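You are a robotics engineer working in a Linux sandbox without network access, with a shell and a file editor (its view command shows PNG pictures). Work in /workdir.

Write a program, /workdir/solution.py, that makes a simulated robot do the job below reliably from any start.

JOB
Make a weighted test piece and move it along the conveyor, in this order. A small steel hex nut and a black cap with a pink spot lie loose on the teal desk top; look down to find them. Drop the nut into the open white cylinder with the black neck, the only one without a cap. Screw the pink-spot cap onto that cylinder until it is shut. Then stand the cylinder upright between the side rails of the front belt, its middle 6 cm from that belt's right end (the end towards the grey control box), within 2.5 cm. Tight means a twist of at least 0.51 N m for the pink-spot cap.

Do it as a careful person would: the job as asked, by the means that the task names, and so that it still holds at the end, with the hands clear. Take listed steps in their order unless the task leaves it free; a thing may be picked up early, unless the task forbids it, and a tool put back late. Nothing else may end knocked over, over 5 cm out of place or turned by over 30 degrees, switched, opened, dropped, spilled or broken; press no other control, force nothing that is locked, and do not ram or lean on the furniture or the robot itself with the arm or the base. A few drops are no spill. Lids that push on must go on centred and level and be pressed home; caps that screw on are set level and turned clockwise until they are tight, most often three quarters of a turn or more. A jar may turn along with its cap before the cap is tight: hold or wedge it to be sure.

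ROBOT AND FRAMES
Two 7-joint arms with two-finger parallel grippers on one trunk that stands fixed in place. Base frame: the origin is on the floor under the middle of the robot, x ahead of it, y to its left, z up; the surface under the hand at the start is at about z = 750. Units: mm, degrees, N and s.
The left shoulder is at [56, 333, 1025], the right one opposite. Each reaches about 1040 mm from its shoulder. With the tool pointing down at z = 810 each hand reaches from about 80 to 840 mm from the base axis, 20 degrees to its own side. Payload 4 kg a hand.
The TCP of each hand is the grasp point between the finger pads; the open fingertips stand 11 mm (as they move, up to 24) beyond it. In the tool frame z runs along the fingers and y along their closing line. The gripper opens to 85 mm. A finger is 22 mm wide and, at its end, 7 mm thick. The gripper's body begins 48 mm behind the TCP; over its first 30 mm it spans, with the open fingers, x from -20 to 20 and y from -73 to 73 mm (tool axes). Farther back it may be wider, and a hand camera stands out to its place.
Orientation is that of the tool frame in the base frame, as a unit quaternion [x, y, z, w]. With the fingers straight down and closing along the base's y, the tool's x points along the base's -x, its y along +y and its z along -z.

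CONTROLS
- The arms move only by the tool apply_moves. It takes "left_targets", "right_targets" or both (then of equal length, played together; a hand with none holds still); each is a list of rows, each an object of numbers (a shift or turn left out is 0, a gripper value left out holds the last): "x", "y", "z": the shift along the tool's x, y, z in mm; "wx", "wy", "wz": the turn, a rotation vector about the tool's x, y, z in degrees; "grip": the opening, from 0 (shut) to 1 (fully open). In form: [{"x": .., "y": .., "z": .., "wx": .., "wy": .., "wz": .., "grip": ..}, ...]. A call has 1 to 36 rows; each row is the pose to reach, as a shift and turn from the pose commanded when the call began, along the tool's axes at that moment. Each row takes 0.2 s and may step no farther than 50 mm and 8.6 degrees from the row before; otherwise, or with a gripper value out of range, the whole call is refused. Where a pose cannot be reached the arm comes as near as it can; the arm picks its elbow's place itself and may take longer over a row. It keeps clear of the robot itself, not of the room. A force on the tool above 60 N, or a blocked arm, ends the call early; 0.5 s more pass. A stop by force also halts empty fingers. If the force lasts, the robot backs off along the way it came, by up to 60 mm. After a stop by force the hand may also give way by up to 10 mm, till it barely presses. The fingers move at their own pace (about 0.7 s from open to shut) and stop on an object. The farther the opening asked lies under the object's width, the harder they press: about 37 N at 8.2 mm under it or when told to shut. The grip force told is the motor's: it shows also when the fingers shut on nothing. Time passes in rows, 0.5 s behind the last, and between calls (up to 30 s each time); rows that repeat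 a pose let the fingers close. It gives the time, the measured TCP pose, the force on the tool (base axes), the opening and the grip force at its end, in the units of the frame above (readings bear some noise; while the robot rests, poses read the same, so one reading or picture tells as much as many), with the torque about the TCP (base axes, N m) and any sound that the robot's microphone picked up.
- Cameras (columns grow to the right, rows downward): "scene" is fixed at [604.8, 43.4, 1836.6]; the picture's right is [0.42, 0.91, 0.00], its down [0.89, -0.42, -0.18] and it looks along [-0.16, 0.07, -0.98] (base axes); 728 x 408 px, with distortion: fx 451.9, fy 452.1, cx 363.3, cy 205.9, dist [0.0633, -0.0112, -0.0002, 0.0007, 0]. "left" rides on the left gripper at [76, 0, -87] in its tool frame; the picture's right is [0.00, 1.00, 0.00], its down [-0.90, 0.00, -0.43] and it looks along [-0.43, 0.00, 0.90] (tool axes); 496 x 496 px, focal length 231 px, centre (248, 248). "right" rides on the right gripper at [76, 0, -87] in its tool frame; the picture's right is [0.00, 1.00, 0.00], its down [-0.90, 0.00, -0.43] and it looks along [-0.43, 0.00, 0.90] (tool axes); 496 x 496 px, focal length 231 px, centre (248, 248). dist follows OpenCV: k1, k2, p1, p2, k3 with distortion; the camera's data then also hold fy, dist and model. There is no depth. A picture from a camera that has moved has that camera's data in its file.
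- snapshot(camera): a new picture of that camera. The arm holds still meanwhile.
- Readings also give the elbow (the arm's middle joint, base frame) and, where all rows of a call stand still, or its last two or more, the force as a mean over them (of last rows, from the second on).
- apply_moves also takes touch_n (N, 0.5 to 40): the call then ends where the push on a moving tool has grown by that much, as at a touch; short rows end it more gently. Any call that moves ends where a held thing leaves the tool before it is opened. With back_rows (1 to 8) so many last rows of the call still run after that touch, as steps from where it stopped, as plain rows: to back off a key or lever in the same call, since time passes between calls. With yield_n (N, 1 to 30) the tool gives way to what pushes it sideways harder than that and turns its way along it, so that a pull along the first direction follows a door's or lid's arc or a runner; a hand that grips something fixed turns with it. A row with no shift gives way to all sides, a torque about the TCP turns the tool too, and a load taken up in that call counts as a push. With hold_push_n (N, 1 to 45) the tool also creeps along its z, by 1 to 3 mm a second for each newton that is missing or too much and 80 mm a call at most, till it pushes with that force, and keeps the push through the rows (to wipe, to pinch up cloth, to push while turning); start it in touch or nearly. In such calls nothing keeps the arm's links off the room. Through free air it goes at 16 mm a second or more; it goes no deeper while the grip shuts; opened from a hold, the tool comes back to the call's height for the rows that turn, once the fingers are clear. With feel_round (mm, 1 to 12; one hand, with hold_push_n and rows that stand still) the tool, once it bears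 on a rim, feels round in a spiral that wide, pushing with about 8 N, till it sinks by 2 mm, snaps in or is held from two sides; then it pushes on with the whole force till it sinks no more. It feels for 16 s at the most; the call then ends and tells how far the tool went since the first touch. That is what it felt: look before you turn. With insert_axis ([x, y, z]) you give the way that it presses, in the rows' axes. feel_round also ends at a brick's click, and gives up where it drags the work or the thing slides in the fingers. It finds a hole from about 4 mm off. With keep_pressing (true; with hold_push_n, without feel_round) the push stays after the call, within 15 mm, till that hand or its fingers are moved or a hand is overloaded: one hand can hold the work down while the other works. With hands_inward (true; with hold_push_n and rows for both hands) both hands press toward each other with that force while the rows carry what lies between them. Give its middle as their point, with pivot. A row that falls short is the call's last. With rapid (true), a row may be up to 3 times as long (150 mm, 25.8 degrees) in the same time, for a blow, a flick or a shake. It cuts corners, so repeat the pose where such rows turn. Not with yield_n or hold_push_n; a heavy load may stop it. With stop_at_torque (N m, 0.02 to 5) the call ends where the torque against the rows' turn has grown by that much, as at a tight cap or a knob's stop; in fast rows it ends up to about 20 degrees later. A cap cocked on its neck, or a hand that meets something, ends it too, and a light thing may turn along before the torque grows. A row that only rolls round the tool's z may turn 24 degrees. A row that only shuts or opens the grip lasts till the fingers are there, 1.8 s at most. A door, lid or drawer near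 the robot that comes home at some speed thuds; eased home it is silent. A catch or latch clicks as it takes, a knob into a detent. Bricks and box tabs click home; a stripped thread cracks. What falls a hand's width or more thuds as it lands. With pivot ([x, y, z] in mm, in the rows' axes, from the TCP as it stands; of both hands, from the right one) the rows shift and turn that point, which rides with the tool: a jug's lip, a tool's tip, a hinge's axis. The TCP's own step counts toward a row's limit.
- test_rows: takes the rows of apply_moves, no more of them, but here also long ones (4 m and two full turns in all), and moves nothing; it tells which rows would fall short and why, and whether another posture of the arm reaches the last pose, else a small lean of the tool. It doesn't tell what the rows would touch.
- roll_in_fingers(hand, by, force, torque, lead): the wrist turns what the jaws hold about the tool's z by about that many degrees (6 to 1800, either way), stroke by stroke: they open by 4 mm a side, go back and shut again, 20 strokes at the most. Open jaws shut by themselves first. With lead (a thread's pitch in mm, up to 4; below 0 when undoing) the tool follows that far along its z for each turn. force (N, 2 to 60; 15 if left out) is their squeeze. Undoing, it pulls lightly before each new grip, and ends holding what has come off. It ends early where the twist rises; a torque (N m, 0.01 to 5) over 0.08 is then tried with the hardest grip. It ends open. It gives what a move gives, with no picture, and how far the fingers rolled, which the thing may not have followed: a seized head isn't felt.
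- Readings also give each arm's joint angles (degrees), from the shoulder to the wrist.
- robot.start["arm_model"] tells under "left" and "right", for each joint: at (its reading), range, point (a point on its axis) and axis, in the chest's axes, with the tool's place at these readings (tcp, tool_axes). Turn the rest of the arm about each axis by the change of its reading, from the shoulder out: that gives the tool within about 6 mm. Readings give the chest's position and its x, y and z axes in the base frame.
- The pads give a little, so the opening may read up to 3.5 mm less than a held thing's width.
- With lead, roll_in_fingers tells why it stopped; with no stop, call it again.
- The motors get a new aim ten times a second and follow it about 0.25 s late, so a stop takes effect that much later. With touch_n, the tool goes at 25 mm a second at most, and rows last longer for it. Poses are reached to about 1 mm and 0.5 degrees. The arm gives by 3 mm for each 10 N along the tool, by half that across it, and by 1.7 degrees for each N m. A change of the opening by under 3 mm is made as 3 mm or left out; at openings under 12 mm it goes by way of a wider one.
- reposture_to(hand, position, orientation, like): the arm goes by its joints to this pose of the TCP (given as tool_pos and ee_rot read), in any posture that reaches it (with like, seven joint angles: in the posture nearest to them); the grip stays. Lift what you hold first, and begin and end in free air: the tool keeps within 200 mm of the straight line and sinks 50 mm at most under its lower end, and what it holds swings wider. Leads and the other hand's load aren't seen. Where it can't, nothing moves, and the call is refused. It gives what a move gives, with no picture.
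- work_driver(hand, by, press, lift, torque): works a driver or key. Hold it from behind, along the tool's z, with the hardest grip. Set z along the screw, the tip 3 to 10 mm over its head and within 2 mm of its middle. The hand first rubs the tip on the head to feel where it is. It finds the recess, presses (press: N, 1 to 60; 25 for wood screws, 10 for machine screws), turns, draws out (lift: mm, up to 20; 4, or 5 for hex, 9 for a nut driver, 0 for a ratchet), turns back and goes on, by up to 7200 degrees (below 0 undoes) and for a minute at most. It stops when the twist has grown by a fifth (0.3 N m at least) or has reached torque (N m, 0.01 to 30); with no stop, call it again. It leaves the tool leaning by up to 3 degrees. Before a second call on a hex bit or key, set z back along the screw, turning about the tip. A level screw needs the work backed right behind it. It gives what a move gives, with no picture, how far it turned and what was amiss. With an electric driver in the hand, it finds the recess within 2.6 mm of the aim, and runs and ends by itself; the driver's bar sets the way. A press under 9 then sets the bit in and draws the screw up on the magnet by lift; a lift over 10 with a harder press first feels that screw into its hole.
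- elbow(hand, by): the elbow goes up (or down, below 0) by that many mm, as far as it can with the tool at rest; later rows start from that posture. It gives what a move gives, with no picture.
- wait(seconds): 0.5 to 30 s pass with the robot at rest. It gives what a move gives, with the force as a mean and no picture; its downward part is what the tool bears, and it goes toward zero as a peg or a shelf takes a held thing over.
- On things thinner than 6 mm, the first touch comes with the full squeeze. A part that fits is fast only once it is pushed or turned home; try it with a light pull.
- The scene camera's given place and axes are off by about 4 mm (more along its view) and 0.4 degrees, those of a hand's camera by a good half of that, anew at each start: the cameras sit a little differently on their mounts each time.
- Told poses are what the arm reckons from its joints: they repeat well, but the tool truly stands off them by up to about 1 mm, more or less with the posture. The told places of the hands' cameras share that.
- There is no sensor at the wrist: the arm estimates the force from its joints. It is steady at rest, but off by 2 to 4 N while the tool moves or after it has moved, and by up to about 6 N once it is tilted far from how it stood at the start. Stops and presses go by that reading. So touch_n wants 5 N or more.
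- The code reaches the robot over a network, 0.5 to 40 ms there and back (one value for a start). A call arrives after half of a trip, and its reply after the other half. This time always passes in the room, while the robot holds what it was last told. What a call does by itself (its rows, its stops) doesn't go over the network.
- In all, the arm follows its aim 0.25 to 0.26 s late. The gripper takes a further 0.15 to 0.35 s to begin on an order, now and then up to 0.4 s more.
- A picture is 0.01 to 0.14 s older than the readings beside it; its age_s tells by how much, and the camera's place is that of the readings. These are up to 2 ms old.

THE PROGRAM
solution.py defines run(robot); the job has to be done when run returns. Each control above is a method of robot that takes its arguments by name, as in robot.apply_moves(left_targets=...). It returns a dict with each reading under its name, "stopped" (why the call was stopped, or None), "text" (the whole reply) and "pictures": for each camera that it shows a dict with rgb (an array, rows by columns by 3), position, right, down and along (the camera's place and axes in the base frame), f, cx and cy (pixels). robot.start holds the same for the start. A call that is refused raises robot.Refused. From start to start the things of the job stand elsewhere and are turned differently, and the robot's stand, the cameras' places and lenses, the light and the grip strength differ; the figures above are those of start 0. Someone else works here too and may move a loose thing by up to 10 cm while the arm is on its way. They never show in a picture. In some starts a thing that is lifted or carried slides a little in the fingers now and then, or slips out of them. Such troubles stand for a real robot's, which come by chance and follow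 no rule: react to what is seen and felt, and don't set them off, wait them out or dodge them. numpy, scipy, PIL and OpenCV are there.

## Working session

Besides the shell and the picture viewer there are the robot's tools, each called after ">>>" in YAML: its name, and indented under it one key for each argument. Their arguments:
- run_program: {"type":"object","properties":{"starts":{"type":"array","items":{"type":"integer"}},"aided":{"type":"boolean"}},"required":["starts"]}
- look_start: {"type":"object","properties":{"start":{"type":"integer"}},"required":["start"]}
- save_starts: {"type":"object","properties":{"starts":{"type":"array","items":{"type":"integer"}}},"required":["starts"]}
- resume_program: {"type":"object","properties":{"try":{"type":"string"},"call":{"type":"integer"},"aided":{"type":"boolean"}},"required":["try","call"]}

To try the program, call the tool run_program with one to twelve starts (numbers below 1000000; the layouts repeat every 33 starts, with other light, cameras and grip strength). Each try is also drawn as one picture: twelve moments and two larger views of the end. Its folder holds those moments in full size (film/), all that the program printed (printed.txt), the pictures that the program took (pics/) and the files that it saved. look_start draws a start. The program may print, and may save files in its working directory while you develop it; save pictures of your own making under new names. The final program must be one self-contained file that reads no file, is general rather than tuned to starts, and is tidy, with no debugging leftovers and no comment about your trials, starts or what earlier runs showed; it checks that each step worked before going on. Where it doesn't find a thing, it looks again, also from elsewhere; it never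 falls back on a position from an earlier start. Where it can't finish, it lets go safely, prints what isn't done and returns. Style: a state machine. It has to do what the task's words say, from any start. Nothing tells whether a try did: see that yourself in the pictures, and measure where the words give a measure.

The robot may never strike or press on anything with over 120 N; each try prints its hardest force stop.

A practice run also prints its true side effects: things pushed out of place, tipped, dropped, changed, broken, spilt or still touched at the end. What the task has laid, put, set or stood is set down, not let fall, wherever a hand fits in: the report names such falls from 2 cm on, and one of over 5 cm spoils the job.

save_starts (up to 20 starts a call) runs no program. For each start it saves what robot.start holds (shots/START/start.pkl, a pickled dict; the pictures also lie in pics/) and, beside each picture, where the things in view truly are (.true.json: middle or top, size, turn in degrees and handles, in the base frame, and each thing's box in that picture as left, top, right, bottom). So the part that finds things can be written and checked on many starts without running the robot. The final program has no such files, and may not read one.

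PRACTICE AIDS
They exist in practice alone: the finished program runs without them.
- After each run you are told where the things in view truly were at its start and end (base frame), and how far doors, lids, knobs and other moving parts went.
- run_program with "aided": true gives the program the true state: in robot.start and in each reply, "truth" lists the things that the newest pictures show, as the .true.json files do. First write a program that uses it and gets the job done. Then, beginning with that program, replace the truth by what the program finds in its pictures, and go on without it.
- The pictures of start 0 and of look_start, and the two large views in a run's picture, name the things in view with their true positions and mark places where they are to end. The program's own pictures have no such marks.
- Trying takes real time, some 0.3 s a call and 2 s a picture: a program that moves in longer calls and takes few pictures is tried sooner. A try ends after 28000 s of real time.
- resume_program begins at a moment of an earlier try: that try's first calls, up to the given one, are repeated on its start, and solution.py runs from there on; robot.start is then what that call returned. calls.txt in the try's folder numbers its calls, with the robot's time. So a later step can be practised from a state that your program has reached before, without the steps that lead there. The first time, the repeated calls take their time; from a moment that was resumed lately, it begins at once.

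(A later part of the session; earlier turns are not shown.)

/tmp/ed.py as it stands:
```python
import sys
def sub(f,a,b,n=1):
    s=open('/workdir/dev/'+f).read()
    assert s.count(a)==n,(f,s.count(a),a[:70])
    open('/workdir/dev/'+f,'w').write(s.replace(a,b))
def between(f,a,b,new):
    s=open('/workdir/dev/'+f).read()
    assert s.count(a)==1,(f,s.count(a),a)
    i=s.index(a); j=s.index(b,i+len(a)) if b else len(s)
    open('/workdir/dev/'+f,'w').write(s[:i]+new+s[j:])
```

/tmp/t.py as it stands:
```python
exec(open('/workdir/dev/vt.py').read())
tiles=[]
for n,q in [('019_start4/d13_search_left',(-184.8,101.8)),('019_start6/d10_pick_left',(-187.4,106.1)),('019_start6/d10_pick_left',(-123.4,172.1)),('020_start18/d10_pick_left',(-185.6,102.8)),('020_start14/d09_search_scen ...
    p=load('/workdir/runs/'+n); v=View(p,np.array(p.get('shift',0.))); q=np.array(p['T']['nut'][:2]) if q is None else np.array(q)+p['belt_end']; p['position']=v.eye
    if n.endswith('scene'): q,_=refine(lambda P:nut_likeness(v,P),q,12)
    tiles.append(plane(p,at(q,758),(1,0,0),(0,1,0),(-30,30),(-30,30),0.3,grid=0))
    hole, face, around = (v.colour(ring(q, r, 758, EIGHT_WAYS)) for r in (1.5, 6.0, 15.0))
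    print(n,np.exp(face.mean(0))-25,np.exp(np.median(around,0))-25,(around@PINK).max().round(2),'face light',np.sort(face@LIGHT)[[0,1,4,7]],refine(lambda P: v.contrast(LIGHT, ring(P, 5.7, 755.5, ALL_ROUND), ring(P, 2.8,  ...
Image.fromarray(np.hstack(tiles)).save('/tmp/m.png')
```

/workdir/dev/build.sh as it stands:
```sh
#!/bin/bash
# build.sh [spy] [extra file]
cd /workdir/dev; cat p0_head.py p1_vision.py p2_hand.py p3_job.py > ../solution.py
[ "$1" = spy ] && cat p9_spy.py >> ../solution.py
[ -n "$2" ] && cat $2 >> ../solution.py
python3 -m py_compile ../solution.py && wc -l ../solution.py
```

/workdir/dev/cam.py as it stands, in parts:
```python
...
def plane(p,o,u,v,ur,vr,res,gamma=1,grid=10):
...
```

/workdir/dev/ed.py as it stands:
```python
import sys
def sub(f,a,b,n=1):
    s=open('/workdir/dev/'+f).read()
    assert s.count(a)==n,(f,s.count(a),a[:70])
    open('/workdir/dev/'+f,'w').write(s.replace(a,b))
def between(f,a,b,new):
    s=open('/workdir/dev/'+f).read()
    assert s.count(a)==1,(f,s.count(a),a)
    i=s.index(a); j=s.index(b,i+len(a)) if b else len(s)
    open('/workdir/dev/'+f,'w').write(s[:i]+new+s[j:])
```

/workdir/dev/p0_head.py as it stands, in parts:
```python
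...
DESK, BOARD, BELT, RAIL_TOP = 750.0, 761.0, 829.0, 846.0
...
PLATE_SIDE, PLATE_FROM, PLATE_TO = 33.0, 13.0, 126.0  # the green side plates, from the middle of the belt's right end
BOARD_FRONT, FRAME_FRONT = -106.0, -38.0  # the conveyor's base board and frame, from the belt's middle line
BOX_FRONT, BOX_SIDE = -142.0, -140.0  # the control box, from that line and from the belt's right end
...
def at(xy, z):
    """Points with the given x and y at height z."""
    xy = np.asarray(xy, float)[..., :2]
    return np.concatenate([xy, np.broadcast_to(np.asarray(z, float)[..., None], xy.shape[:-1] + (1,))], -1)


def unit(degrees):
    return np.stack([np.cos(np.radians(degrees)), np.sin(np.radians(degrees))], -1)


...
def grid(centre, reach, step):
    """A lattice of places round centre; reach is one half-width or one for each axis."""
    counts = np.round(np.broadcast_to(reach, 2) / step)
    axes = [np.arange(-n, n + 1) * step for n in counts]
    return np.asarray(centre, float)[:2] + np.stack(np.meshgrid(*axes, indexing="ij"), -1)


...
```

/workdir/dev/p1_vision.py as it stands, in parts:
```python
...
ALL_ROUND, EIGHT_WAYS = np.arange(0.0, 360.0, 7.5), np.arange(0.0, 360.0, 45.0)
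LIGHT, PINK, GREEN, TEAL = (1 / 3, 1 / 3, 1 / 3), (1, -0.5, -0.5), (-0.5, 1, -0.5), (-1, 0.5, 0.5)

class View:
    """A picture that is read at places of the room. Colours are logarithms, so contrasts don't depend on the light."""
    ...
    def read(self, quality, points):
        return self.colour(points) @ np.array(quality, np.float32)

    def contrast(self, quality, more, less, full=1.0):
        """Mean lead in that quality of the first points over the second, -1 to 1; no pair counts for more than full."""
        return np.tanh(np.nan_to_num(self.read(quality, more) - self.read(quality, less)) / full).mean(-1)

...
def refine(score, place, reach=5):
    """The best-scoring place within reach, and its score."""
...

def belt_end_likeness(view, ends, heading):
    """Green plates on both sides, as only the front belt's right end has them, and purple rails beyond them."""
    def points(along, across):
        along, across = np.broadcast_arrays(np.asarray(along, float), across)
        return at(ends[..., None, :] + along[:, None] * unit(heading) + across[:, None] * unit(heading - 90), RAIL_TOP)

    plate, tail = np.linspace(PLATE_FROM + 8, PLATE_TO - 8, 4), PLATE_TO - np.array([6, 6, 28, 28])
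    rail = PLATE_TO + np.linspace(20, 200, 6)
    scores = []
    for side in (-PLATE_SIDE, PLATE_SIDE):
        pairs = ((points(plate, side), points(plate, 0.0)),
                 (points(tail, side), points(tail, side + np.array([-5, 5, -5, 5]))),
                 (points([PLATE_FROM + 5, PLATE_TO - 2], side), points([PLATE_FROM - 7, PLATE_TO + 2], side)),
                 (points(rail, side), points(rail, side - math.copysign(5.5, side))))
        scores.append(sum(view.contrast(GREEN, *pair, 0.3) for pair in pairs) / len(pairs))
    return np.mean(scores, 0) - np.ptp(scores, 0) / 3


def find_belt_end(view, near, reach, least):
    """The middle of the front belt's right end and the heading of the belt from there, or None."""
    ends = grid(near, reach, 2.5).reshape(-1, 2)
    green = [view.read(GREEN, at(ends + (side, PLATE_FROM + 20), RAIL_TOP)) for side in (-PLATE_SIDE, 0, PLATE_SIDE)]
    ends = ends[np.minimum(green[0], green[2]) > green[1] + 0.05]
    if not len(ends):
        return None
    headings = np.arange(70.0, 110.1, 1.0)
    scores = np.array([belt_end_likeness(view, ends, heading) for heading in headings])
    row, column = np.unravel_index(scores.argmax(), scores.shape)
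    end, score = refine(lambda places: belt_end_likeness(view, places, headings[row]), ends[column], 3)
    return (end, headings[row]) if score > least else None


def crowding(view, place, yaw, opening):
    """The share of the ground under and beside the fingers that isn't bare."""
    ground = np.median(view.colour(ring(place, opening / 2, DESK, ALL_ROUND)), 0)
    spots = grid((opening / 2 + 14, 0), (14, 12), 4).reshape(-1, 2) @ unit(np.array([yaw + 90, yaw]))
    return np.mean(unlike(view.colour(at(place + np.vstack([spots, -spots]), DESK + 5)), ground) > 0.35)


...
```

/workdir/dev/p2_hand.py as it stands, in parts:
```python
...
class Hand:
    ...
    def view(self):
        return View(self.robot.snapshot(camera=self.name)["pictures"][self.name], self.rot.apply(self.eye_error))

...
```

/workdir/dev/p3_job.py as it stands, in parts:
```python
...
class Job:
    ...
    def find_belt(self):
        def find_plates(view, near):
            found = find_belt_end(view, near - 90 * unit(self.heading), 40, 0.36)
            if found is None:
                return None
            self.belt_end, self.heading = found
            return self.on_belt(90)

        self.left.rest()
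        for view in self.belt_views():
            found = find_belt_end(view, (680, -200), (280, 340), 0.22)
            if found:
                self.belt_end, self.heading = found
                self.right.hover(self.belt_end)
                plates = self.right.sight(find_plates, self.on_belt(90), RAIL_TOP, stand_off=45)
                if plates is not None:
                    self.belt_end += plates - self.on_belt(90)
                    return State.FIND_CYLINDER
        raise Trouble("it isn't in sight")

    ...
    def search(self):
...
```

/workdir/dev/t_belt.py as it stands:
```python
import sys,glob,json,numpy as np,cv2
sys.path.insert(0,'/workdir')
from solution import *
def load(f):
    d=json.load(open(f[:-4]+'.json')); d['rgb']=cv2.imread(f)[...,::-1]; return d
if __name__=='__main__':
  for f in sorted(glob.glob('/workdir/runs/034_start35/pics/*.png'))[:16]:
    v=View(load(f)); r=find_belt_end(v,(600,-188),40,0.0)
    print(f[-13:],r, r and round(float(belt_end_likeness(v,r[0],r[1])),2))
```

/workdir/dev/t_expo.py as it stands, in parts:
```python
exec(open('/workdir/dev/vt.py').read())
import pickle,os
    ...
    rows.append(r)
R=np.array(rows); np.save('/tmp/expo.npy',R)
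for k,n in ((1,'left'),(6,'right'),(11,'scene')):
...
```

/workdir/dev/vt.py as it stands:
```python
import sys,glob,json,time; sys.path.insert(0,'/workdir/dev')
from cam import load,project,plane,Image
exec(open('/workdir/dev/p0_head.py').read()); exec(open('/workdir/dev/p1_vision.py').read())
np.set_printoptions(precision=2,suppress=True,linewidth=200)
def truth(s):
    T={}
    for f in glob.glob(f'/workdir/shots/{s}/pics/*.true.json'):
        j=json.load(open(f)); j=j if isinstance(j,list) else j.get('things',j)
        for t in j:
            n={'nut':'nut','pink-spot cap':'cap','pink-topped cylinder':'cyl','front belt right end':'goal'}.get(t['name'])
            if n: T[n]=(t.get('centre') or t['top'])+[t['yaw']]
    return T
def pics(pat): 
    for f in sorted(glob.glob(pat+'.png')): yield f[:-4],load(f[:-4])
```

```bash
cd /workdir && python3 - <<'EOF'
from PIL import Image
P='runs/034_start35/pics/'
ims=[Image.open(P+'006_right.png').crop((20,0,280,240)),Image.open(P+'018_right.png').crop((130,60,390,300)),Image.open(P+'016_right.png').crop((60,60,320,300))]
W=Image.new('RGB',(260*3*2,480))
for k,i in enumerate(ims): W.paste(i.resize((520,480),Image.BICUBIC),(520*k,0))
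W.save('/tmp/m.png')
EOF
cat runs/033_start0/d00_find_belt_right.json | cut -c1-900; cat dev/cam.py | head -30
```

```text
{"position": [667.8, -118.9, 1036.8], "right": [-0.6207, -0.7841, 0.0037], "down": [-0.7086, 0.5629, 0.4255], "along": [-0.3357, 0.2616, -0.9049], "f": 230.8, "cx": 248.0, "cy": 248.0, "age_s": 0.025, "T": {"nut": [304.0, -63.0, 754.0, 73.0, 0], "cyl": [650.0, 289.0, 864.0, -90.0, 0], "goal": [648.0, -130.0, 829.0, -90.0, 0], "cap": [470.0, -70.0, 756.0, -90.0, 0]}, "tcp": [608.5, -72.3, 950.0], "rot": [0.945, -0.328, 0.003, 0.002], "opening": 85.1, "shift": [0.0, 0.0, 0.0], "point": [0.0, 0.0, 23.0], "thing": "nut", "place": null, "cylinder": null, "belt_end": [642.7, -189.2], "heading": 89.0}
import json, numpy as np, cv2
from PIL import Image
def load(path):
    p=json.load(open(path+'.json'))
    for k in ('position','right','down','along'): p[k]=np.array(p[k],float)
    p['rgb']=np.array(Image.open(path+'.png').convert('RGB')); return p
def project(p,X):
    d=np.asarray(X,float)-p['position']
    z=d@p['along']; x=d@p['right']/z; y=d@p['down']/z
    if 'dist' in p:
        k1,k2,p1,p2,k3=p['dist']; r2=x*x+y*y; s=1+r2*(k1+r2*(k2+r2*k3))
        x,y=x*s+2*p1*x*y+p2*(r2+2*x*x),y*s+p1*(r2+2*y*y)+2*p2*x*y
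    return np.stack([p['cx']+p['f']*x,p['cy']+p.get('fy',p['f'])*y],-1)
def plane(p,o,u,v,ur,vr,res,gamma=1,grid=10):
    U,V=np.meshgrid(np.arange(ur[0],ur[1],res),np.arange(vr[0],vr[1],res))
    X=np.array(o,float)+U[...,None]*np.array(u,float)+V[...,None]*np.array(v,float)
    m=project(p,X).astype(np.float32)-0.5
    im=cv2.remap(p['rgb'],m[...,0],m[...,1],cv2.INTER_CUBIC)
    im=(255*(im/255.)**gamma).astype(np.uint8)
    if grid:
        for a in range(int(np.ceil(ur[0]/grid))*grid,int(ur[1]),grid):
            c=int(round((a-ur[0])/res)); im[::6,c]=(255,255,0); cv2.putText(im,str(a),(c+1,10),0,.35,(255,255,0))
        for a in range(int(np.ceil(vr[0]/grid))*grid,int(vr[1]),grid):
            c=int(round((a-vr[0])/res)); im[c,::6]=(255,255,0); cv2.putText(im,str(abs(a)),(1,c-1),0,.35,(255,255,0))
    return im
```

View /tmp/m.png

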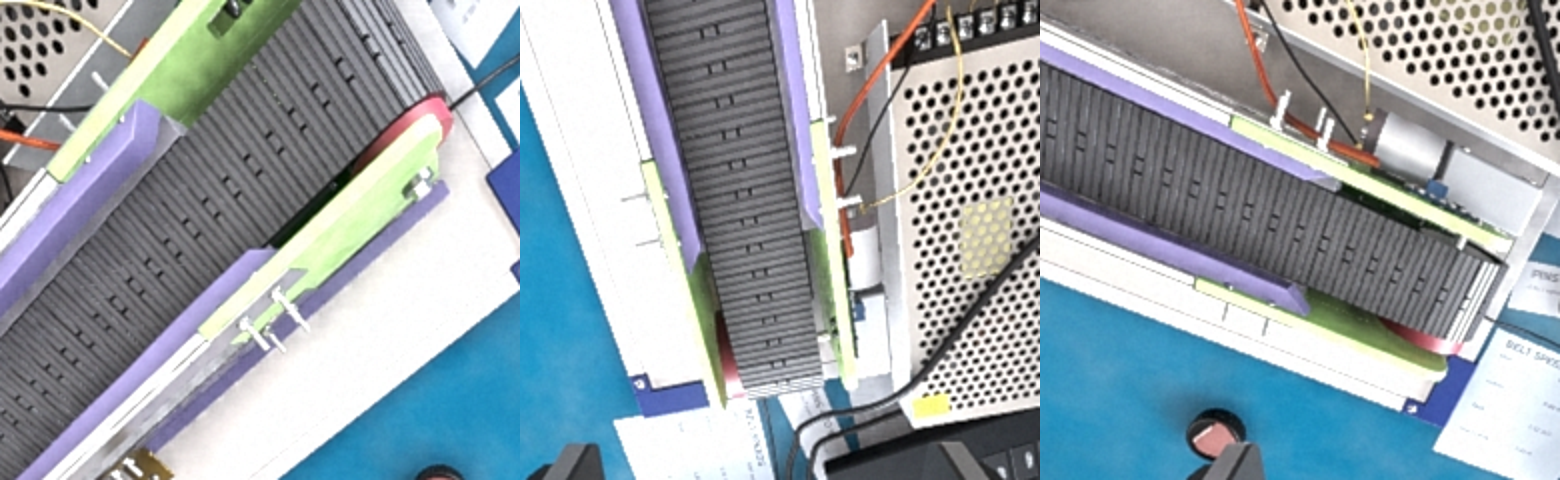

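```bash
cd /workdir && cat > dev/t_belt2.py <<'EOF'
exec(open('/workdir/dev/vt.py').read())
import os,re,pickle
from multiprocessing import Pool
src=open('/workdir/dev/p1_vision.py').read()
def variant(q,full,pre=0.05):
    g=dict(globals()); exec(src.replace('*pair, 0.3)','*pair, %g)'%full).replace('green[1] + 0.05','green[1] + %g'%pre),g); g['GREEN']=q; return g
R=np.load('/tmp/expo.npy'); expo={r[0]:r[8] for r in R}
data={}
for f in sorted(glob.glob('/workdir/runs/*/d0[0-3]_find_belt_right.png')):
    s=int(re.search(r'start(\d+)',f)[1]); data[s,f.split('/')[-1]]=f[:-4]
items=[(s,f) for (s,_),f in data.items()]
def gain(p,k):
    p=dict(p); p['rgb']=np.clip(p['rgb']*float(k),0,255).astype(np.uint8); return p
def work(a):
    q,full,target=a; g=variant(q,full); sc=[];err=[];miss=0; fals=[]
    for s,f in items:
        p=load(f); end=np.array(truth(s)['goal'][:2])+(0,-60)
        if target: p=gain(p,target/expo[s])
        v=g['View'](p); r=g['find_belt_end'](v,end+(7,-9),40,0)
        if r is None: miss+=1; continue
        sc.append(g['belt_end_likeness'](v,*r)); err.append(r[0]-end)
        P=grid(end,60,3).reshape(-1,2); P=P[np.linalg.norm(P-r[0],axis=1)>15]
        fals.append(sc[-1]-g['belt_end_likeness'](v,P,r[1]).max())
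    err=np.array(err)
    return f'{q} {full} {target}: miss {miss} score {np.percentile(sc,[0,5,50])} lead {np.percentile(fals,[0,5,50])} false {np.percentile(np.array(sc)-fals,[50,95,100])} err {err.mean(0)} sd {err.std(0)} max {np.abs(err).max(0)}'
if __name__=='__main__':
    print(len(items),os.cpu_count())
    jobs=[(q,full,t) for q,full in (((-.5,1,-.5),.3),((-.5,1,-.5),.12),((0,1,-1),.3),((0,1,-1),.15),((0,1,-1),.08)) for t in (125,0,240)]
    with Pool() as P:
        for l in P.map(work,jobs): print(l)
EOF
OMP_NUM_THREADS=1 python3 dev/t_belt2.py
```

```text
131 2
(-0.5, 1, -0.5) 0.3 125: miss 1 score [0.3  0.39 0.54] lead [0.08 0.15 0.22] false [0.31 0.39 0.41] err [-1.77  1.29] sd [2.17 1.95] max [8.8 6. ]
(-0.5, 1, -0.5) 0.3 0: miss 1 score [0.31 0.41 0.55] lead [0.09 0.16 0.22] false [0.32 0.4  0.42] err [-1.77  1.32] sd [2.18 1.94] max [8.8 6. ]
(-0.5, 1, -0.5) 0.3 240: miss 1 score [0.11 0.16 0.26] lead [-0.16 -0.06  0.03] false [0.24 0.34 0.41] err [-0.29  2.23] sd [10.7  15.61] max [33.6 52.2]
(-0.5, 1, -0.5) 0.12 125: miss 1 score [0.58 0.7  0.82] lead [0.17 0.25 0.33] false [0.49 0.59 0.62] err [-1.86  1.27] sd [2.09 1.9 ] max [7.1 6. ]
(-0.5, 1, -0.5) 0.12 0: miss 1 score [0.59 0.71 0.82] lead [0.19 0.24 0.33] false [0.49 0.59 0.63] err [-1.85  1.34] sd [2.06 1.9 ] max [7.1 6. ]
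(-0.5, 1, -0.5) 0.12 240: miss 1 score [0.2  0.29 0.48] lead [-0.15 -0.09  0.08] false [0.4  0.52 0.57] err [-0.61  5.79] sd [ 8.21 12.21] max [33. 49.]
(0, 1, -1) 0.3 125: miss 1 score [0.44 0.54 0.68] lead [0.11 0.19 0.27] false [0.41 0.49 0.51] err [-2.21  1.02] sd [1.93 2.06] max [7.2 7.5]
(0, 1, -1) 0.3 0: miss 1 score [0.46 0.55 0.69] lead [0.12 0.2  0.28] false [0.41 0.5  0.51] err [-2.24  1.07] sd [1.94 2.08] max [7.2 7.3]
(0, 1, -1) 0.3 240: miss 1 score [0.16 0.28 0.42] lead [-0.09 -0.01  0.12] false [0.29 0.41 0.48] err [ -0.39 -24.28] sd [ 3.51 23.49] max [13.2 50.4]
(0, 1, -1) 0.15 125: miss 1 score [0.67 0.76 0.85] lead [0.19 0.24 0.32] false [0.53 0.65 0.7 ] err [-2.32  0.99] sd [1.99 2.  ] max [7.1 5. ]
(0, 1, -1) 0.15 0: miss 1 score [0.69 0.77 0.85] lead [0.2  0.24 0.32] false [0.53 0.65 0.71] err [-2.36  1.05] sd [2.   2.01] max [7.1 5.6]
(0, 1, -1) 0.15 240: miss 1 score [0.25 0.4  0.56] lead [-0.12 -0.01  0.16] false [0.43 0.56 0.65] err [ -0.47 -20.75] sd [ 3.46 23.53] max [13.2 49.9]
(0, 1, -1) 0.08 125: miss 1 score [0.79 0.83 0.88] lead [0.16 0.22 0.3 ] false [0.59 0.73 0.78] err [-2.41  0.91] sd [1.91 1.94] max [7.1 4.9]
(0, 1, -1) 0.08 0: miss 1 score [0.8  0.83 0.89] lead [0.15 0.22 0.3 ] false [0.59 0.73 0.8 ] err [-2.35  0.93] sd [1.9  1.98] max [7.1 4.9]
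(0, 1, -1) 0.08 240: miss 1 score [0.34 0.49 0.67] lead [-0.08  0.01  0.16] false [0.52 0.65 0.71] err [ -0.26 -17.82] sd [ 3.84 23.07] max [19.5 50.6]
```

```bash
cd /workdir && cat > /tmp/r.py <<'EOF'
exec(open('/workdir/dev/vt.py').read())
ims=[]
for k,gn in ((0,1),(1,1),(3,1),(1,1.55),(3,1.55)):
    p=load(f'/workdir/runs/033_start0/d0{k}_find_belt_right')
    import re
    e=np.array([float(x) for x in re.findall(r'\[(.*?)\]',[l for l in open('/workdir/runs/033_start0/log.txt') if l.startswith('END')][0])[1].split()])
    p['position']=p['position']+Rotation.from_quat(p['rot']).apply(e)
    p['rgb']=np.clip(p['rgb']*float(gn),0,255).astype(np.uint8)
    ims.append(plane(p,(650,-188,846),(1,0,0),(0,1,0),(-50,50),(-20,200),1/3,grid=20))
Image.fromarray(np.hstack(ims)).save('/tmp/m.png')
EOF
python3 /tmp/r.py; grep END runs/033_start0/log.txt | cut -c1-200
```

```text
END [-2.35647286  0.26811056  7.10795278] [ 2.08496843 -2.2977209  -3.12440266] [ 648.62523053 -188.69140145] 89.97585129653642 [ 648.25051882 -128.69224973] 291.64620030217384 {'nut': [650.0, -128.0,
```

View /tmp/m.png

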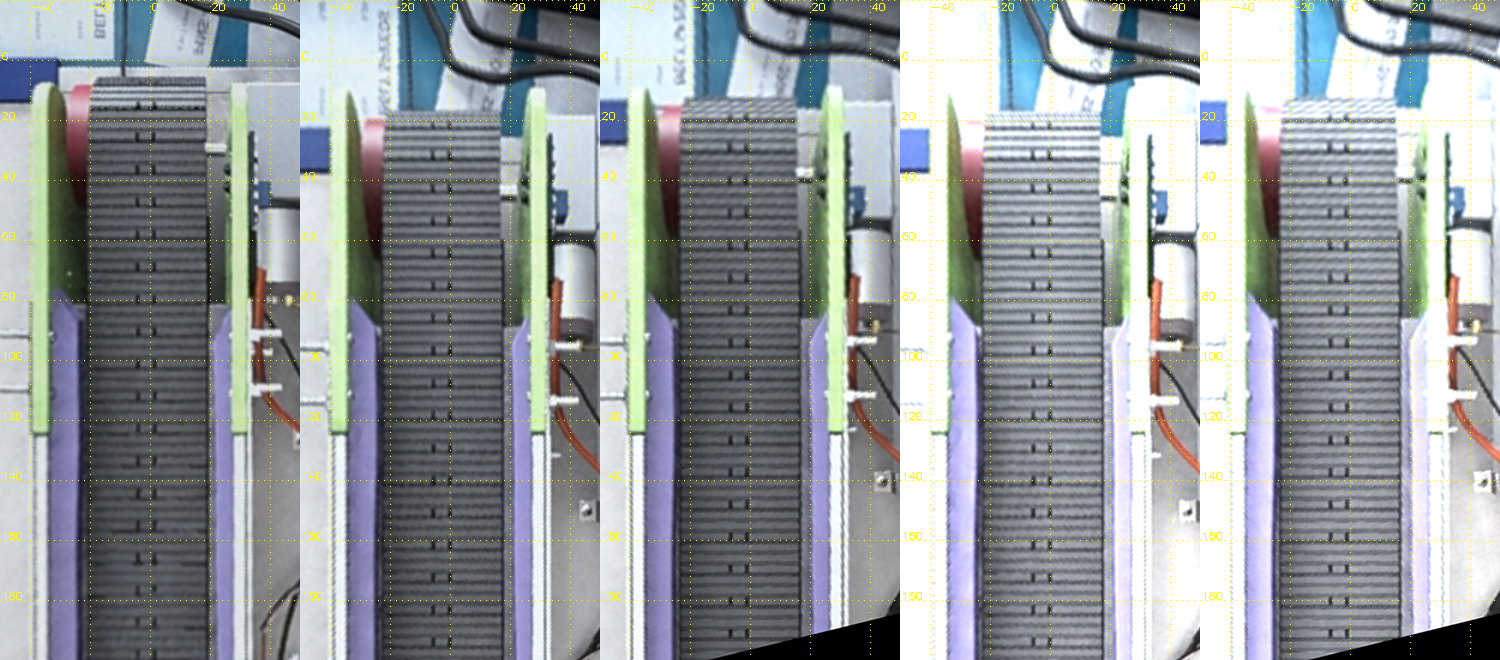

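```bash
cd /workdir && cat > dev/t_belt3.py <<'EOF'
exec(open('/workdir/dev/vt.py').read())
import os,re,pickle
from multiprocessing import Pool
R=np.load('/tmp/expo.npy'); expo={r[0]:r[8] for r in R}
runs={}
for f in sorted(glob.glob('/workdir/runs/*/d03_find_belt_right.png')):
    runs[int(re.search(r'start(\d+)',f)[1])]=os.path.dirname(f)
def gain(p,k):
    p=dict(p); p['rgb']=np.clip(p['rgb']*float(k),0,255).astype(np.uint8); return p
GREEN=(0,1,-1)
V={}
def belt_end_likeness(view, ends, heading):
    def points(along, across):
        along, across = np.broadcast_arrays(np.asarray(along, float), across)
        return at(ends[..., None, :] + along[:, None] * unit(heading) + across[:, None] * unit(heading - 90), RAIL_TOP)
    plate, tail = np.linspace(PLATE_FROM + 8, PLATE_TO - 8, 4), PLATE_TO - np.array([6, 6, 28, 28])
    rail = PLATE_TO + np.linspace(20, V['len'], 6)
    scores = []
    for side in (-PLATE_SIDE, PLATE_SIDE):
        inner=side - math.copysign(V['in'], side); d=np.array(V['d'])
        pairs = [(points(plate, side), points(plate, 0.0)),
                 (points(tail, side), points(tail, side + np.array([-5, 5, -5, 5]))),
                 (points([PLATE_FROM + 5, PLATE_TO - 2], side), points([PLATE_FROM - 7, PLATE_TO + 2], side)),
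                 (points(rail, side), points(rail, inner))]
        if V['from']: pairs.append((points(V['from']-d,inner),points(V['from']+d,inner)))
        scores.append(sum(view.contrast(GREEN, *pair, V['full']) for pair in pairs) / len(pairs))
    return np.mean(scores, 0) - np.ptp(scores, 0) / 3
def work(a):
    v_,target=a; V.update(v_); sc=[];err=[];res=[];ee=[];fals=[];miss=0
    for s,d in runs.items():
        if s==0 and 0: continue
        P=[load(f'{d}/d0{k}_find_belt_right') for k in range(4)]; end=np.array(truth(s)['goal'][:2])+(0,-60)
        if target: P=[gain(p,target/expo[s]) for p in P]
        e=np.zeros(3); place=end+(3,85)
        try:
          for _ in range(2):
            eq=[];seen=[];ss=[]
            for p in P:
                rot=Rotation.from_quat(p['rot']); v=View(p,rot.apply(e)); r=find_belt_end(v,place-(0,90),40,0)
                ss.append(belt_end_likeness(v,*r)); ray=at(place,RAIL_TOP)-v.eye
                eq+=list(np.c_[np.eye(2), np.c_[-np.eye(2), ray[:2] / ray[2]] @ rot.as_matrix()]); seen+=list(r[0]+90*unit(r[1]))
            sol=np.linalg.lstsq(eq,seen,rcond=None)[0]; place=sol[:2]; e=e+sol[2:]
        except TypeError: miss+=1; continue
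        sc.append(min(ss)); err.append(place-(0,90)-end); res.append(np.abs(eq@sol-seen).max()); ee.append(np.linalg.norm(e))
    err=np.array(err);res=np.array(res); ok=(res<2.5)&(np.array(ee)<20)
    return f'{list(v_.values())} {target}: miss {miss} ok {ok.sum()}/{len(ok)} score {np.percentile(sc,[0,50])} res {np.percentile(res,[50,90])} err {err[ok].mean(0)} sd {err[ok].std(0)}'
if __name__=='__main__':
    vs=[{'len':200,'in':5.5,'d':[2],'from':0,'full':.15},{'len':110,'in':5,'d':[3,10],'from':84,'full':.15},{'len':110,'in':5,'d':[2,6,14],'from':84,'full':.1}]
    with Pool() as P:
        for l in P.map(work,[(v,t) for v in vs for t in (0,210,225,240)],1): print(l)
EOF
OMP_NUM_THREADS=1 python3 dev/t_belt3.py 2>&1 | grep -v Warn
```

```text
[200, 5.5, [2], 0, 0.15] 0: miss 1 ok 31/31 score [0.74 0.81] res [0.5  0.75] err [-2.01  1.02] sd [0.62 0.9 ]
[200, 5.5, [2], 0, 0.15] 210: miss 1 ok 18/31 score [0.2  0.61] res [ 1.52 10.6 ] err [-1.72  1.93] sd [0.83 1.24]
[200, 5.5, [2], 0, 0.15] 225: miss 1 ok 10/31 score [0.2  0.36] res [ 4.8  15.18] err [-1.73  0.82] sd [1.01 1.06]
[200, 5.5, [2], 0, 0.15] 240: miss 2 ok 3/30 score [0.18 0.27] res [ 9.81 17.79] err [-1.75  1.72] sd [1.36 1.24]
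[110, 5, [3, 10], 84, 0.15] 0: miss 1 ok 31/31 score [0.83 0.88] res [0.67 1.12] err [-2.1   0.87] sd [0.81 0.9 ]
[110, 5, [3, 10], 84, 0.15] 210: miss 1 ok 24/31 score [0.22 0.7 ] res [ 1.22 11.71] err [-1.72  1.35] sd [1.07 0.98]
[110, 5, [3, 10], 84, 0.15] 225: miss 1 ok 19/31 score [0.12 0.55] res [ 1.59 18.63] err [-1.71  1.3 ] sd [1.3  1.85]
[110, 5, [3, 10], 84, 0.15] 240: miss 1 ok 11/31 score [0.18 0.42] res [ 3.33 29.1 ] err [-2.27  0.48] sd [1.12 1.28]
[110, 5, [2, 6, 14], 84, 0.1] 0: miss 1 ok 31/31 score [0.88 0.9 ] res [0.88 1.41] err [-1.96  0.91] sd [0.76 0.78]
[110, 5, [2, 6, 14], 84, 0.1] 210: miss 1 ok 25/31 score [0.24 0.78] res [ 0.98 10.05] err [-1.55  1.24] sd [0.82 0.97]
[110, 5, [2, 6, 14], 84, 0.1] 225: miss 1 ok 18/31 score [0.19 0.65] res [ 1.53 20.32] err [-1.71  1.46] sd [0.99 1.14]
[110, 5, [2, 6, 14], 84, 0.1] 240: miss 1 ok 15/31 score [0.21 0.51] res [ 3.07 20.35] err [-1.88  1.06] sd [1.95 1.04]
```

```bash
cd /workdir && grep -h "TAP sight" runs/033_start0/log.txt runs/032_start*/log.txt; head -24 runs/033_start0/log.txt | cut -c1-120; python3 - <<'EOF'
exec(open('/workdir/dev/vt.py').read())
print(truth(0),truth(5))
for k in range(4):
    p=load(f'/workdir/runs/033_start0/d0{k}_find_belt_right')
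    rot=Rotation.from_quat(p['rot'])
    print(find_belt_end(View(p),(650,-190),40,0),find_belt_end(View(p,rot.apply([ 2.08496843,-2.2977209,-3.12440266])),(650,-190),40,0))
EOF
```

```text
TAP sight [647.05, -98.71]
TAP sight [648.83, 288.58]
TAP sight [646.53, -98.69]
TAP sight [648.42, 288.58]
TAP sight [696.61, -100.35]
TAP sight [698.68, 288.97]
#1 7.9 find_belt rL [420.3, 480.4, 1047.3] y202 t-0 F [0, 0, -2] Tz 0.01 -0.01 o 85.1 0 q [-6, 11, 20, 90, -4, 80, 5] | 
#2 16.9 find_belt rR [642.8, -189.1, 1047.2] y194 t-0 F [1, -1, 2] Tz 0.02 0.12 o 85.1 0 q [16, 43, 8, 38, -5, 99, 2] | 
#3 18.9 find_belt aR [608.6, -72.4, 927.0] y142 t0 F [0, -2, 1] Tz -0.03 0.1 o 85.1 0 q [33, 45, 19, 57, -13, 79, -56] |
#4 SNAP d00_find_belt_right
#5 21.2 find_belt aR [584.3, -69.7, 930.0] y202 t-0 F [0, 0, 1] Tz -0.04 0.08 o 85.1 0 q [28, 42, 5, 62, -3, 76, -2] | n
#6 SNAP d01_find_belt_right
#7 22.4 find_belt aR [621.6, -162.1, 928.5] y202 t-0 F [2, -1, 0] Tz -0.07 0.26 o 85.1 0 q [18, 42, 4, 62, -3, 76, 7] | 
#8 SNAP d02_find_belt_right
#9 24.6 find_belt aR [636.7, -147.0, 929.1] y256 t0 F [0, -1, -1] Tz -0.06 0.12 o 85.1 0 q [14, 45, -8, 56, 6, 79, 55] |
#10 SNAP d03_find_belt_right
TAP sight [647.05, -98.71]
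#11 26.4 find_cylinder aR [636.1, -146.2, 991.0] y256 t0 F [0, -1, 0] Tz -0.06 0.11 o 85.1 0 q [14, 44, -8, 48, 6, 89, 5
#12 29.8 find_cylinder rR [399.9, -620.2, 1047.1] y140 t0 F [0, 0, 0] Tz -0.05 0.08 o 85.1 0 q [-37, 18, 5, 80, -2, 82, 
#13 32.0 find_cylinder rL [581.6, 210.1, 1047.1] y167 t-0 F [-2, 1, -1] Tz -0.05 0.08 o 85.1 0 q [11, 32, -3, 59, 2, 90,
#14 SNAP d04_find_cylinder_left
#15 34.0 find_cylinder aL [639.9, 312.4, 928.9] y116 t0 F [0, 1, -1] Tz 0.05 0.1 o 85.1 0 q [-5, 42, -14, 63, 9, 76, 57]
#16 SNAP d05_find_cylinder_left
#17 36.3 find_cylinder aL [629.0, 341.0, 929.1] y176 t0 F [-1, -1, -2] Tz -0.01 0.13 o 85.1 0 q [-1, 39, 1, 67, 0, 73, 6
#18 SNAP d06_find_cylinder_left
#19 37.5 find_cylinder aL [619.0, 239.1, 928.5] y176 t0 F [-1, 1, -1] Tz -0.1 0.12 o 85.1 0 q [9, 39, 0, 68, 0, 73, -5] 
#20 SNAP d07_find_cylinder_left
#21 39.7 find_cylinder aL [634.5, 270.8, 929.6] y231 t-0 F [-1, 0, -2] Tz -0.07 0.11 o 85.1 0 q [12, 41, 13, 65, -9, 75,
#22 SNAP d08_find_cylinder_left
TAP sight [648.83, 288.58]
{'nut': [304.0, -63.0, 754.0, 73.0], 'cyl': [650.0, 289.0, 864.0, -90.0], 'goal': [648.0, -130.0, 829.0, -90.0], 'cap': [470.0, -70.0, 756.0, -90.0]} {'nut': [361.0, -228.0, 754.0, -61.0], 'cyl': [700.0, 289.0, 864.0, -90.0], 'goal': [698.0, -130.0, 829.0, -90.0], 'cap': [520.0, -70.0, 756.0, -90.0]}
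(array([ 643.8, -189.4]), np.float64(90.0)) (array([ 646.9, -189.6]), np.float64(90.0))
(array([ 645.8, -190.7]), np.float64(90.0)) (array([ 646.7, -190.8]), np.float64(90.0))
(array([ 648.5, -191.7]), np.float64(91.0)) (array([ 647.1, -188.7]), np.float64(90.0))
(array([ 647.3, -190.9]), np.float64(90.0)) (array([ 647.9, -188.6]), np.float64(91.0))
```

```bash
cd /workdir && python3 - <<'EOF'
s=open('dev/t_belt3.py').read()
s=s.replace("def work(a):","""def find_belt_end(view, near, reach, least):
    tail = (84 + PLATE_TO) / 2
    places = grid(np.add(near, (0, tail)), reach, 2).reshape(-1, 2)
    for side in (-1, 1):
        plate, rail = (view.read(GREEN, at(places + (side * across, 0), RAIL_TOP)) for across in (PLATE_SIDE, 28))
        places = places[plate > rail + 0.03]
    if not len(places):
        return None
    headings = np.arange(70.0, 110.1, 1.0)
    scores = np.array([belt_end_likeness(view, places - tail * unit(heading), heading) for heading in headings])
    row, column = np.unravel_index(scores.argmax(), scores.shape)
    heading = headings[row]
    end, score = refine(lambda ends: belt_end_likeness(view, ends, heading), places[column] - tail * unit(heading), 3)
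    return (end, heading) if score > least else None
def work(a):""")
s=s.replace("vs=[{'len':200,'in':5.5,'d':[2],'from':0,'full':.15},","vs=[")
s=s.replace("except TypeError: miss+=1; continue","except TypeError: miss+=1; print(d); continue")
open('dev/t_belt3.py','w').write(s)
EOF
OMP_NUM_THREADS=1 python3 dev/t_belt3.py 2>&1 | grep -v Warn
```

```text
[110, 5, [3, 10], 84, 0.15] 0: miss 0 ok 31/32 score [0.38 0.87] res [0.76 1.26] err [-2.05  0.81] sd [0.74 0.96]
[110, 5, [3, 10], 84, 0.15] 210: miss 0 ok 30/32 score [0.36 0.72] res [0.69 1.72] err [-1.41  1.64] sd [0.85 0.82]
[110, 5, [3, 10], 84, 0.15] 225: miss 0 ok 29/32 score [0.38 0.61] res [1.11 2.21] err [-1.31  1.8 ] sd [0.78 1.24]
[110, 5, [3, 10], 84, 0.15] 240: miss 0 ok 26/32 score [0.2  0.53] res [ 1.22 13.19] err [-1.63  1.46] sd [1.41 1.41]
[110, 5, [2, 6, 14], 84, 0.1] 0: miss 0 ok 31/32 score [0.42 0.9 ] res [0.76 1.27] err [-1.94  1.04] sd [0.81 0.87]
[110, 5, [2, 6, 14], 84, 0.1] 210: miss 0 ok 31/32 score [0.31 0.81] res [0.59 1.11] err [-1.07  1.1 ] sd [1.83 0.92]
[110, 5, [2, 6, 14], 84, 0.1] 225: miss 0 ok 27/32 score [0.3  0.67] res [1.02 2.61] err [-1.13  1.51] sd [0.98 1.3 ]
[110, 5, [2, 6, 14], 84, 0.1] 240: miss 0 ok 22/32 score [0.23 0.59] res [1.54 9.82] err [-1.69  1.36] sd [1.72 1.03]
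```

```bash
cd /workdir && cat > /tmp/e.py <<'EOF'
exec(open('/workdir/dev/ed.py').read())
sub('p0_head.py','''BOARD_FRONT, FRAME_FRONT''','''RAIL_SIDE, RAIL_FROM = 28.0, 84.0  # the purple rails inside them, likewise
BOARD_FRONT, FRAME_FRONT''')
sub('p1_vision.py','''LIGHT, PINK, GREEN, TEAL = (1 / 3, 1 / 3, 1 / 3), (1, -0.5, -0.5), (-0.5, 1, -0.5), (-1, 0.5, 0.5)''','''LIGHT, PINK, GREEN, TEAL = (1 / 3, 1 / 3, 1 / 3), (1, -0.5, -0.5), (0, 1, -1), (-1, 0.5, 0.5)''')
between('p1_vision.py','    plate, tail = np.linspace(PLATE_FROM + 8','def crowding(','''    plate, tail = np.linspace(PLATE_FROM + 8, PLATE_TO - 8, 4), PLATE_TO - np.array([6, 6, 28, 28])
    beyond, margins = PLATE_TO + np.linspace(20, 110, 6), np.array([3, 10])
    scores = []
    for side, rail in ((-PLATE_SIDE, -RAIL_SIDE), (PLATE_SIDE, RAIL_SIDE)):
        pairs = ((points(plate, side), points(plate, 0.0)),
                 (points(tail, side), points(tail, side + np.array([-5, 5, -5, 5]))),
                 (points([PLATE_FROM + 5, PLATE_TO - 2], side), points([PLATE_FROM - 7, PLATE_TO + 2], side)),
                 (points(beyond, side), points(beyond, rail)),
                 (points(RAIL_FROM - margins, rail), points(RAIL_FROM + margins, rail)))
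        scores.append(sum(view.contrast(GREEN, *pair, 0.15) for pair in pairs) / len(pairs))
    return np.mean(scores, 0) - np.ptp(scores, 0) / 3


def find_belt_end(view, near, reach, least):
    """The middle of the front belt's right end and the heading of the belt from there, or None."""
    overlap = (RAIL_FROM + PLATE_TO) / 2  # here plates and rails run side by side
    places = grid(np.add(near, (0, overlap)), reach, 2).reshape(-1, 2)
    for side in (-1, 1):
        plate, rail = (view.read(GREEN, at(places + (side * across, 0), RAIL_TOP)) for across in (PLATE_SIDE, RAIL_SIDE))
        places = places[plate > rail + 0.03]
    if not len(places):
        return None
    headings = np.arange(70.0, 110.1, 1.0)
    ends = places - overlap * unit(headings)[:, None]
    scores = np.array([belt_end_likeness(view, *candidates) for candidates in zip(ends, headings)])
    row, column = np.unravel_index(scores.argmax(), scores.shape)
    end, score = refine(lambda others: belt_end_likeness(view, others, headings[row]), ends[row, column], 3)
    return (end, headings[row]) if score > least else None


''')
EOF
python3 /tmp/e.py; cat > dev/t_belt4.py <<'EOF'
exec(open('/workdir/dev/vt.py').read())
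import pickle,os
from multiprocessing import Pool
def work(s):
    T=truth(s); st=pickle.load(open(f'/workdir/shots/{s}/start.pkl','rb')); end=np.array(T['goal'][:2])+(0,-60); out=[]
    for cam in ('right','scene'):
        v=View(st['pictures'][cam]); t=time.time(); r=find_belt_end(v,(680,-200),(280,340),0)
        out+=[*(r[0]-end),r[1],belt_end_likeness(v,*r),time.time()-t]
    return [s]+out
if __name__=='__main__':
    with Pool() as P: R=np.array(P.map(work,sorted(map(int,os.listdir('/workdir/shots')))))
    for k in (1,6):
        ok=np.hypot(R[:,k],R[:,k+1])<25
        print('ok',ok.sum(),len(ok),np.percentile(R[ok,k+3],[0,5,50]),'time',R[:,k+4].max(),'err',R[ok,k:k+3].mean(0),R[ok,k:k+3].std(0)); print(R[~ok][:,[0,k,k+1,k+2,k+3]])
EOF
OMP_NUM_THREADS=1 python3 dev/t_belt4.py; dev/build.sh; python3 dev/t_belt.py
```

```text
ok 73 73 [0.64 0.65 0.78] time 0.547710657119751 err [-3.09 -0.4  89.81] [2.83 2.   0.51]
[]
ok 73 73 [0.48 0.76 0.88] time 0.6989650726318359 err [-1.22 -0.54 89.93] [4.35 5.81 0.45]
[]
1061 ../solution.py
/000_left.png (array([ 594.96749732, -190.78400799]), np.float64(89.0)) 0.64
000_right.png (array([ 592.16749732, -189.58400799]), np.float64(89.0)) 0.65
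000_scene.png (array([ 599.8, -196. ]), np.float64(90.0)) 0.88
006_right.png (array([ 596.63250268, -189.38400799]), np.float64(91.0)) 0.7
011_right.png (array([ 596.4, -189.8]), np.float64(90.0)) 0.76
013_right.png (array([ 600.03250268, -189.58400799]), np.float64(91.0)) 0.83
016_right.png (array([ 599. , -190.4]), np.float64(90.0)) 0.77
018_right.png (array([ 600.83250268, -188.38400799]), np.float64(91.0)) 0.69
022_right.png (array([ 600.03250268, -190.58400799]), np.float64(91.0)) 0.75
025_right.png (array([ 596.4, -192.4]), np.float64(90.0)) 0.75
029_right.png (array([ 594.16749732, -213.58400799]), np.float64(89.0)) 0.55
032_right.png (array([ 596.2, -193. ]), np.float64(90.0)) 0.77
035_right.png (array([ 600.03250268, -189.18400799]), np.float64(91.0)) 0.74
038_right.png (array([ 596.2, -189.4]), np.float64(90.0)) 0.79
042_right.png (array([ 597.63250268, -190.38400799]), np.float64(91.0)) 0.78
045_right.png (array([ 600.23250268, -191.78400799]), np.float64(91.0)) 0.74
```

```bash
cd /workdir && sed -e 's/find_belt_end(v,(680,-200),(280,340),0)/find_belt_end(v,end+(200,100),(150,400),-1) or (end*0,90)/' -e 's/print(R\[~ok\].*/print(np.percentile(R[:,k+3],[50,90,100]))/' -e "s/print('ok'.*R\[ok,k:k+3\].std(0)); //" dev/t_belt4.py > /tmp/t.py && OMP_NUM_THREADS=1 python3 /tmp/t.py
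sed -e 's/find_belt_end(v,(680,-200),(280,340),0)/find_belt_end(v,end+(0,240),(50,170),-1) or (end*0,90)/' -e 's/print(R\[~ok\].*/print(np.percentile(R[:,k+3],[50,90,100]))/' -e "s/print('ok'.*R\[ok,k:k+3\].std(0)); //" dev/t_belt4.py > /tmp/t.py && OMP_NUM_THREADS=1 python3 /tmp/t.py
```

```text
[0.32 0.36 0.41]
[0.31 0.36 0.44]
[0.25 0.35 0.4 ]
[0.3  0.34 0.42]
```

```bash
cd /workdir && cat > /tmp/e.py <<'EOF'
exec(open('/workdir/dev/ed.py').read())
sub('p3_job.py','40, 0.36)','40, 0.4)')
sub('p3_job.py','(280, 340), 0.22)','(280, 340), 0.47)')
sub('p1_vision.py','''        plate, rail = (view.read(GREEN, at(places + (side * across, 0), RAIL_TOP)) for across in (PLATE_SIDE, RAIL_SIDE))''','''        plate, rail = (view.read(GREEN, at(places + (side * out, 0), RAIL_TOP)) for out in (PLATE_SIDE, RAIL_SIDE))''')
EOF
python3 /tmp/e.py; dev/build.sh; awk 'length>120{print FILENAME": "FNR}' solution.py; cp solution.py dev/clean_v3.py; dev/build.sh spy
```

```text
1061 ../solution.py
1111 ../solution.py
```

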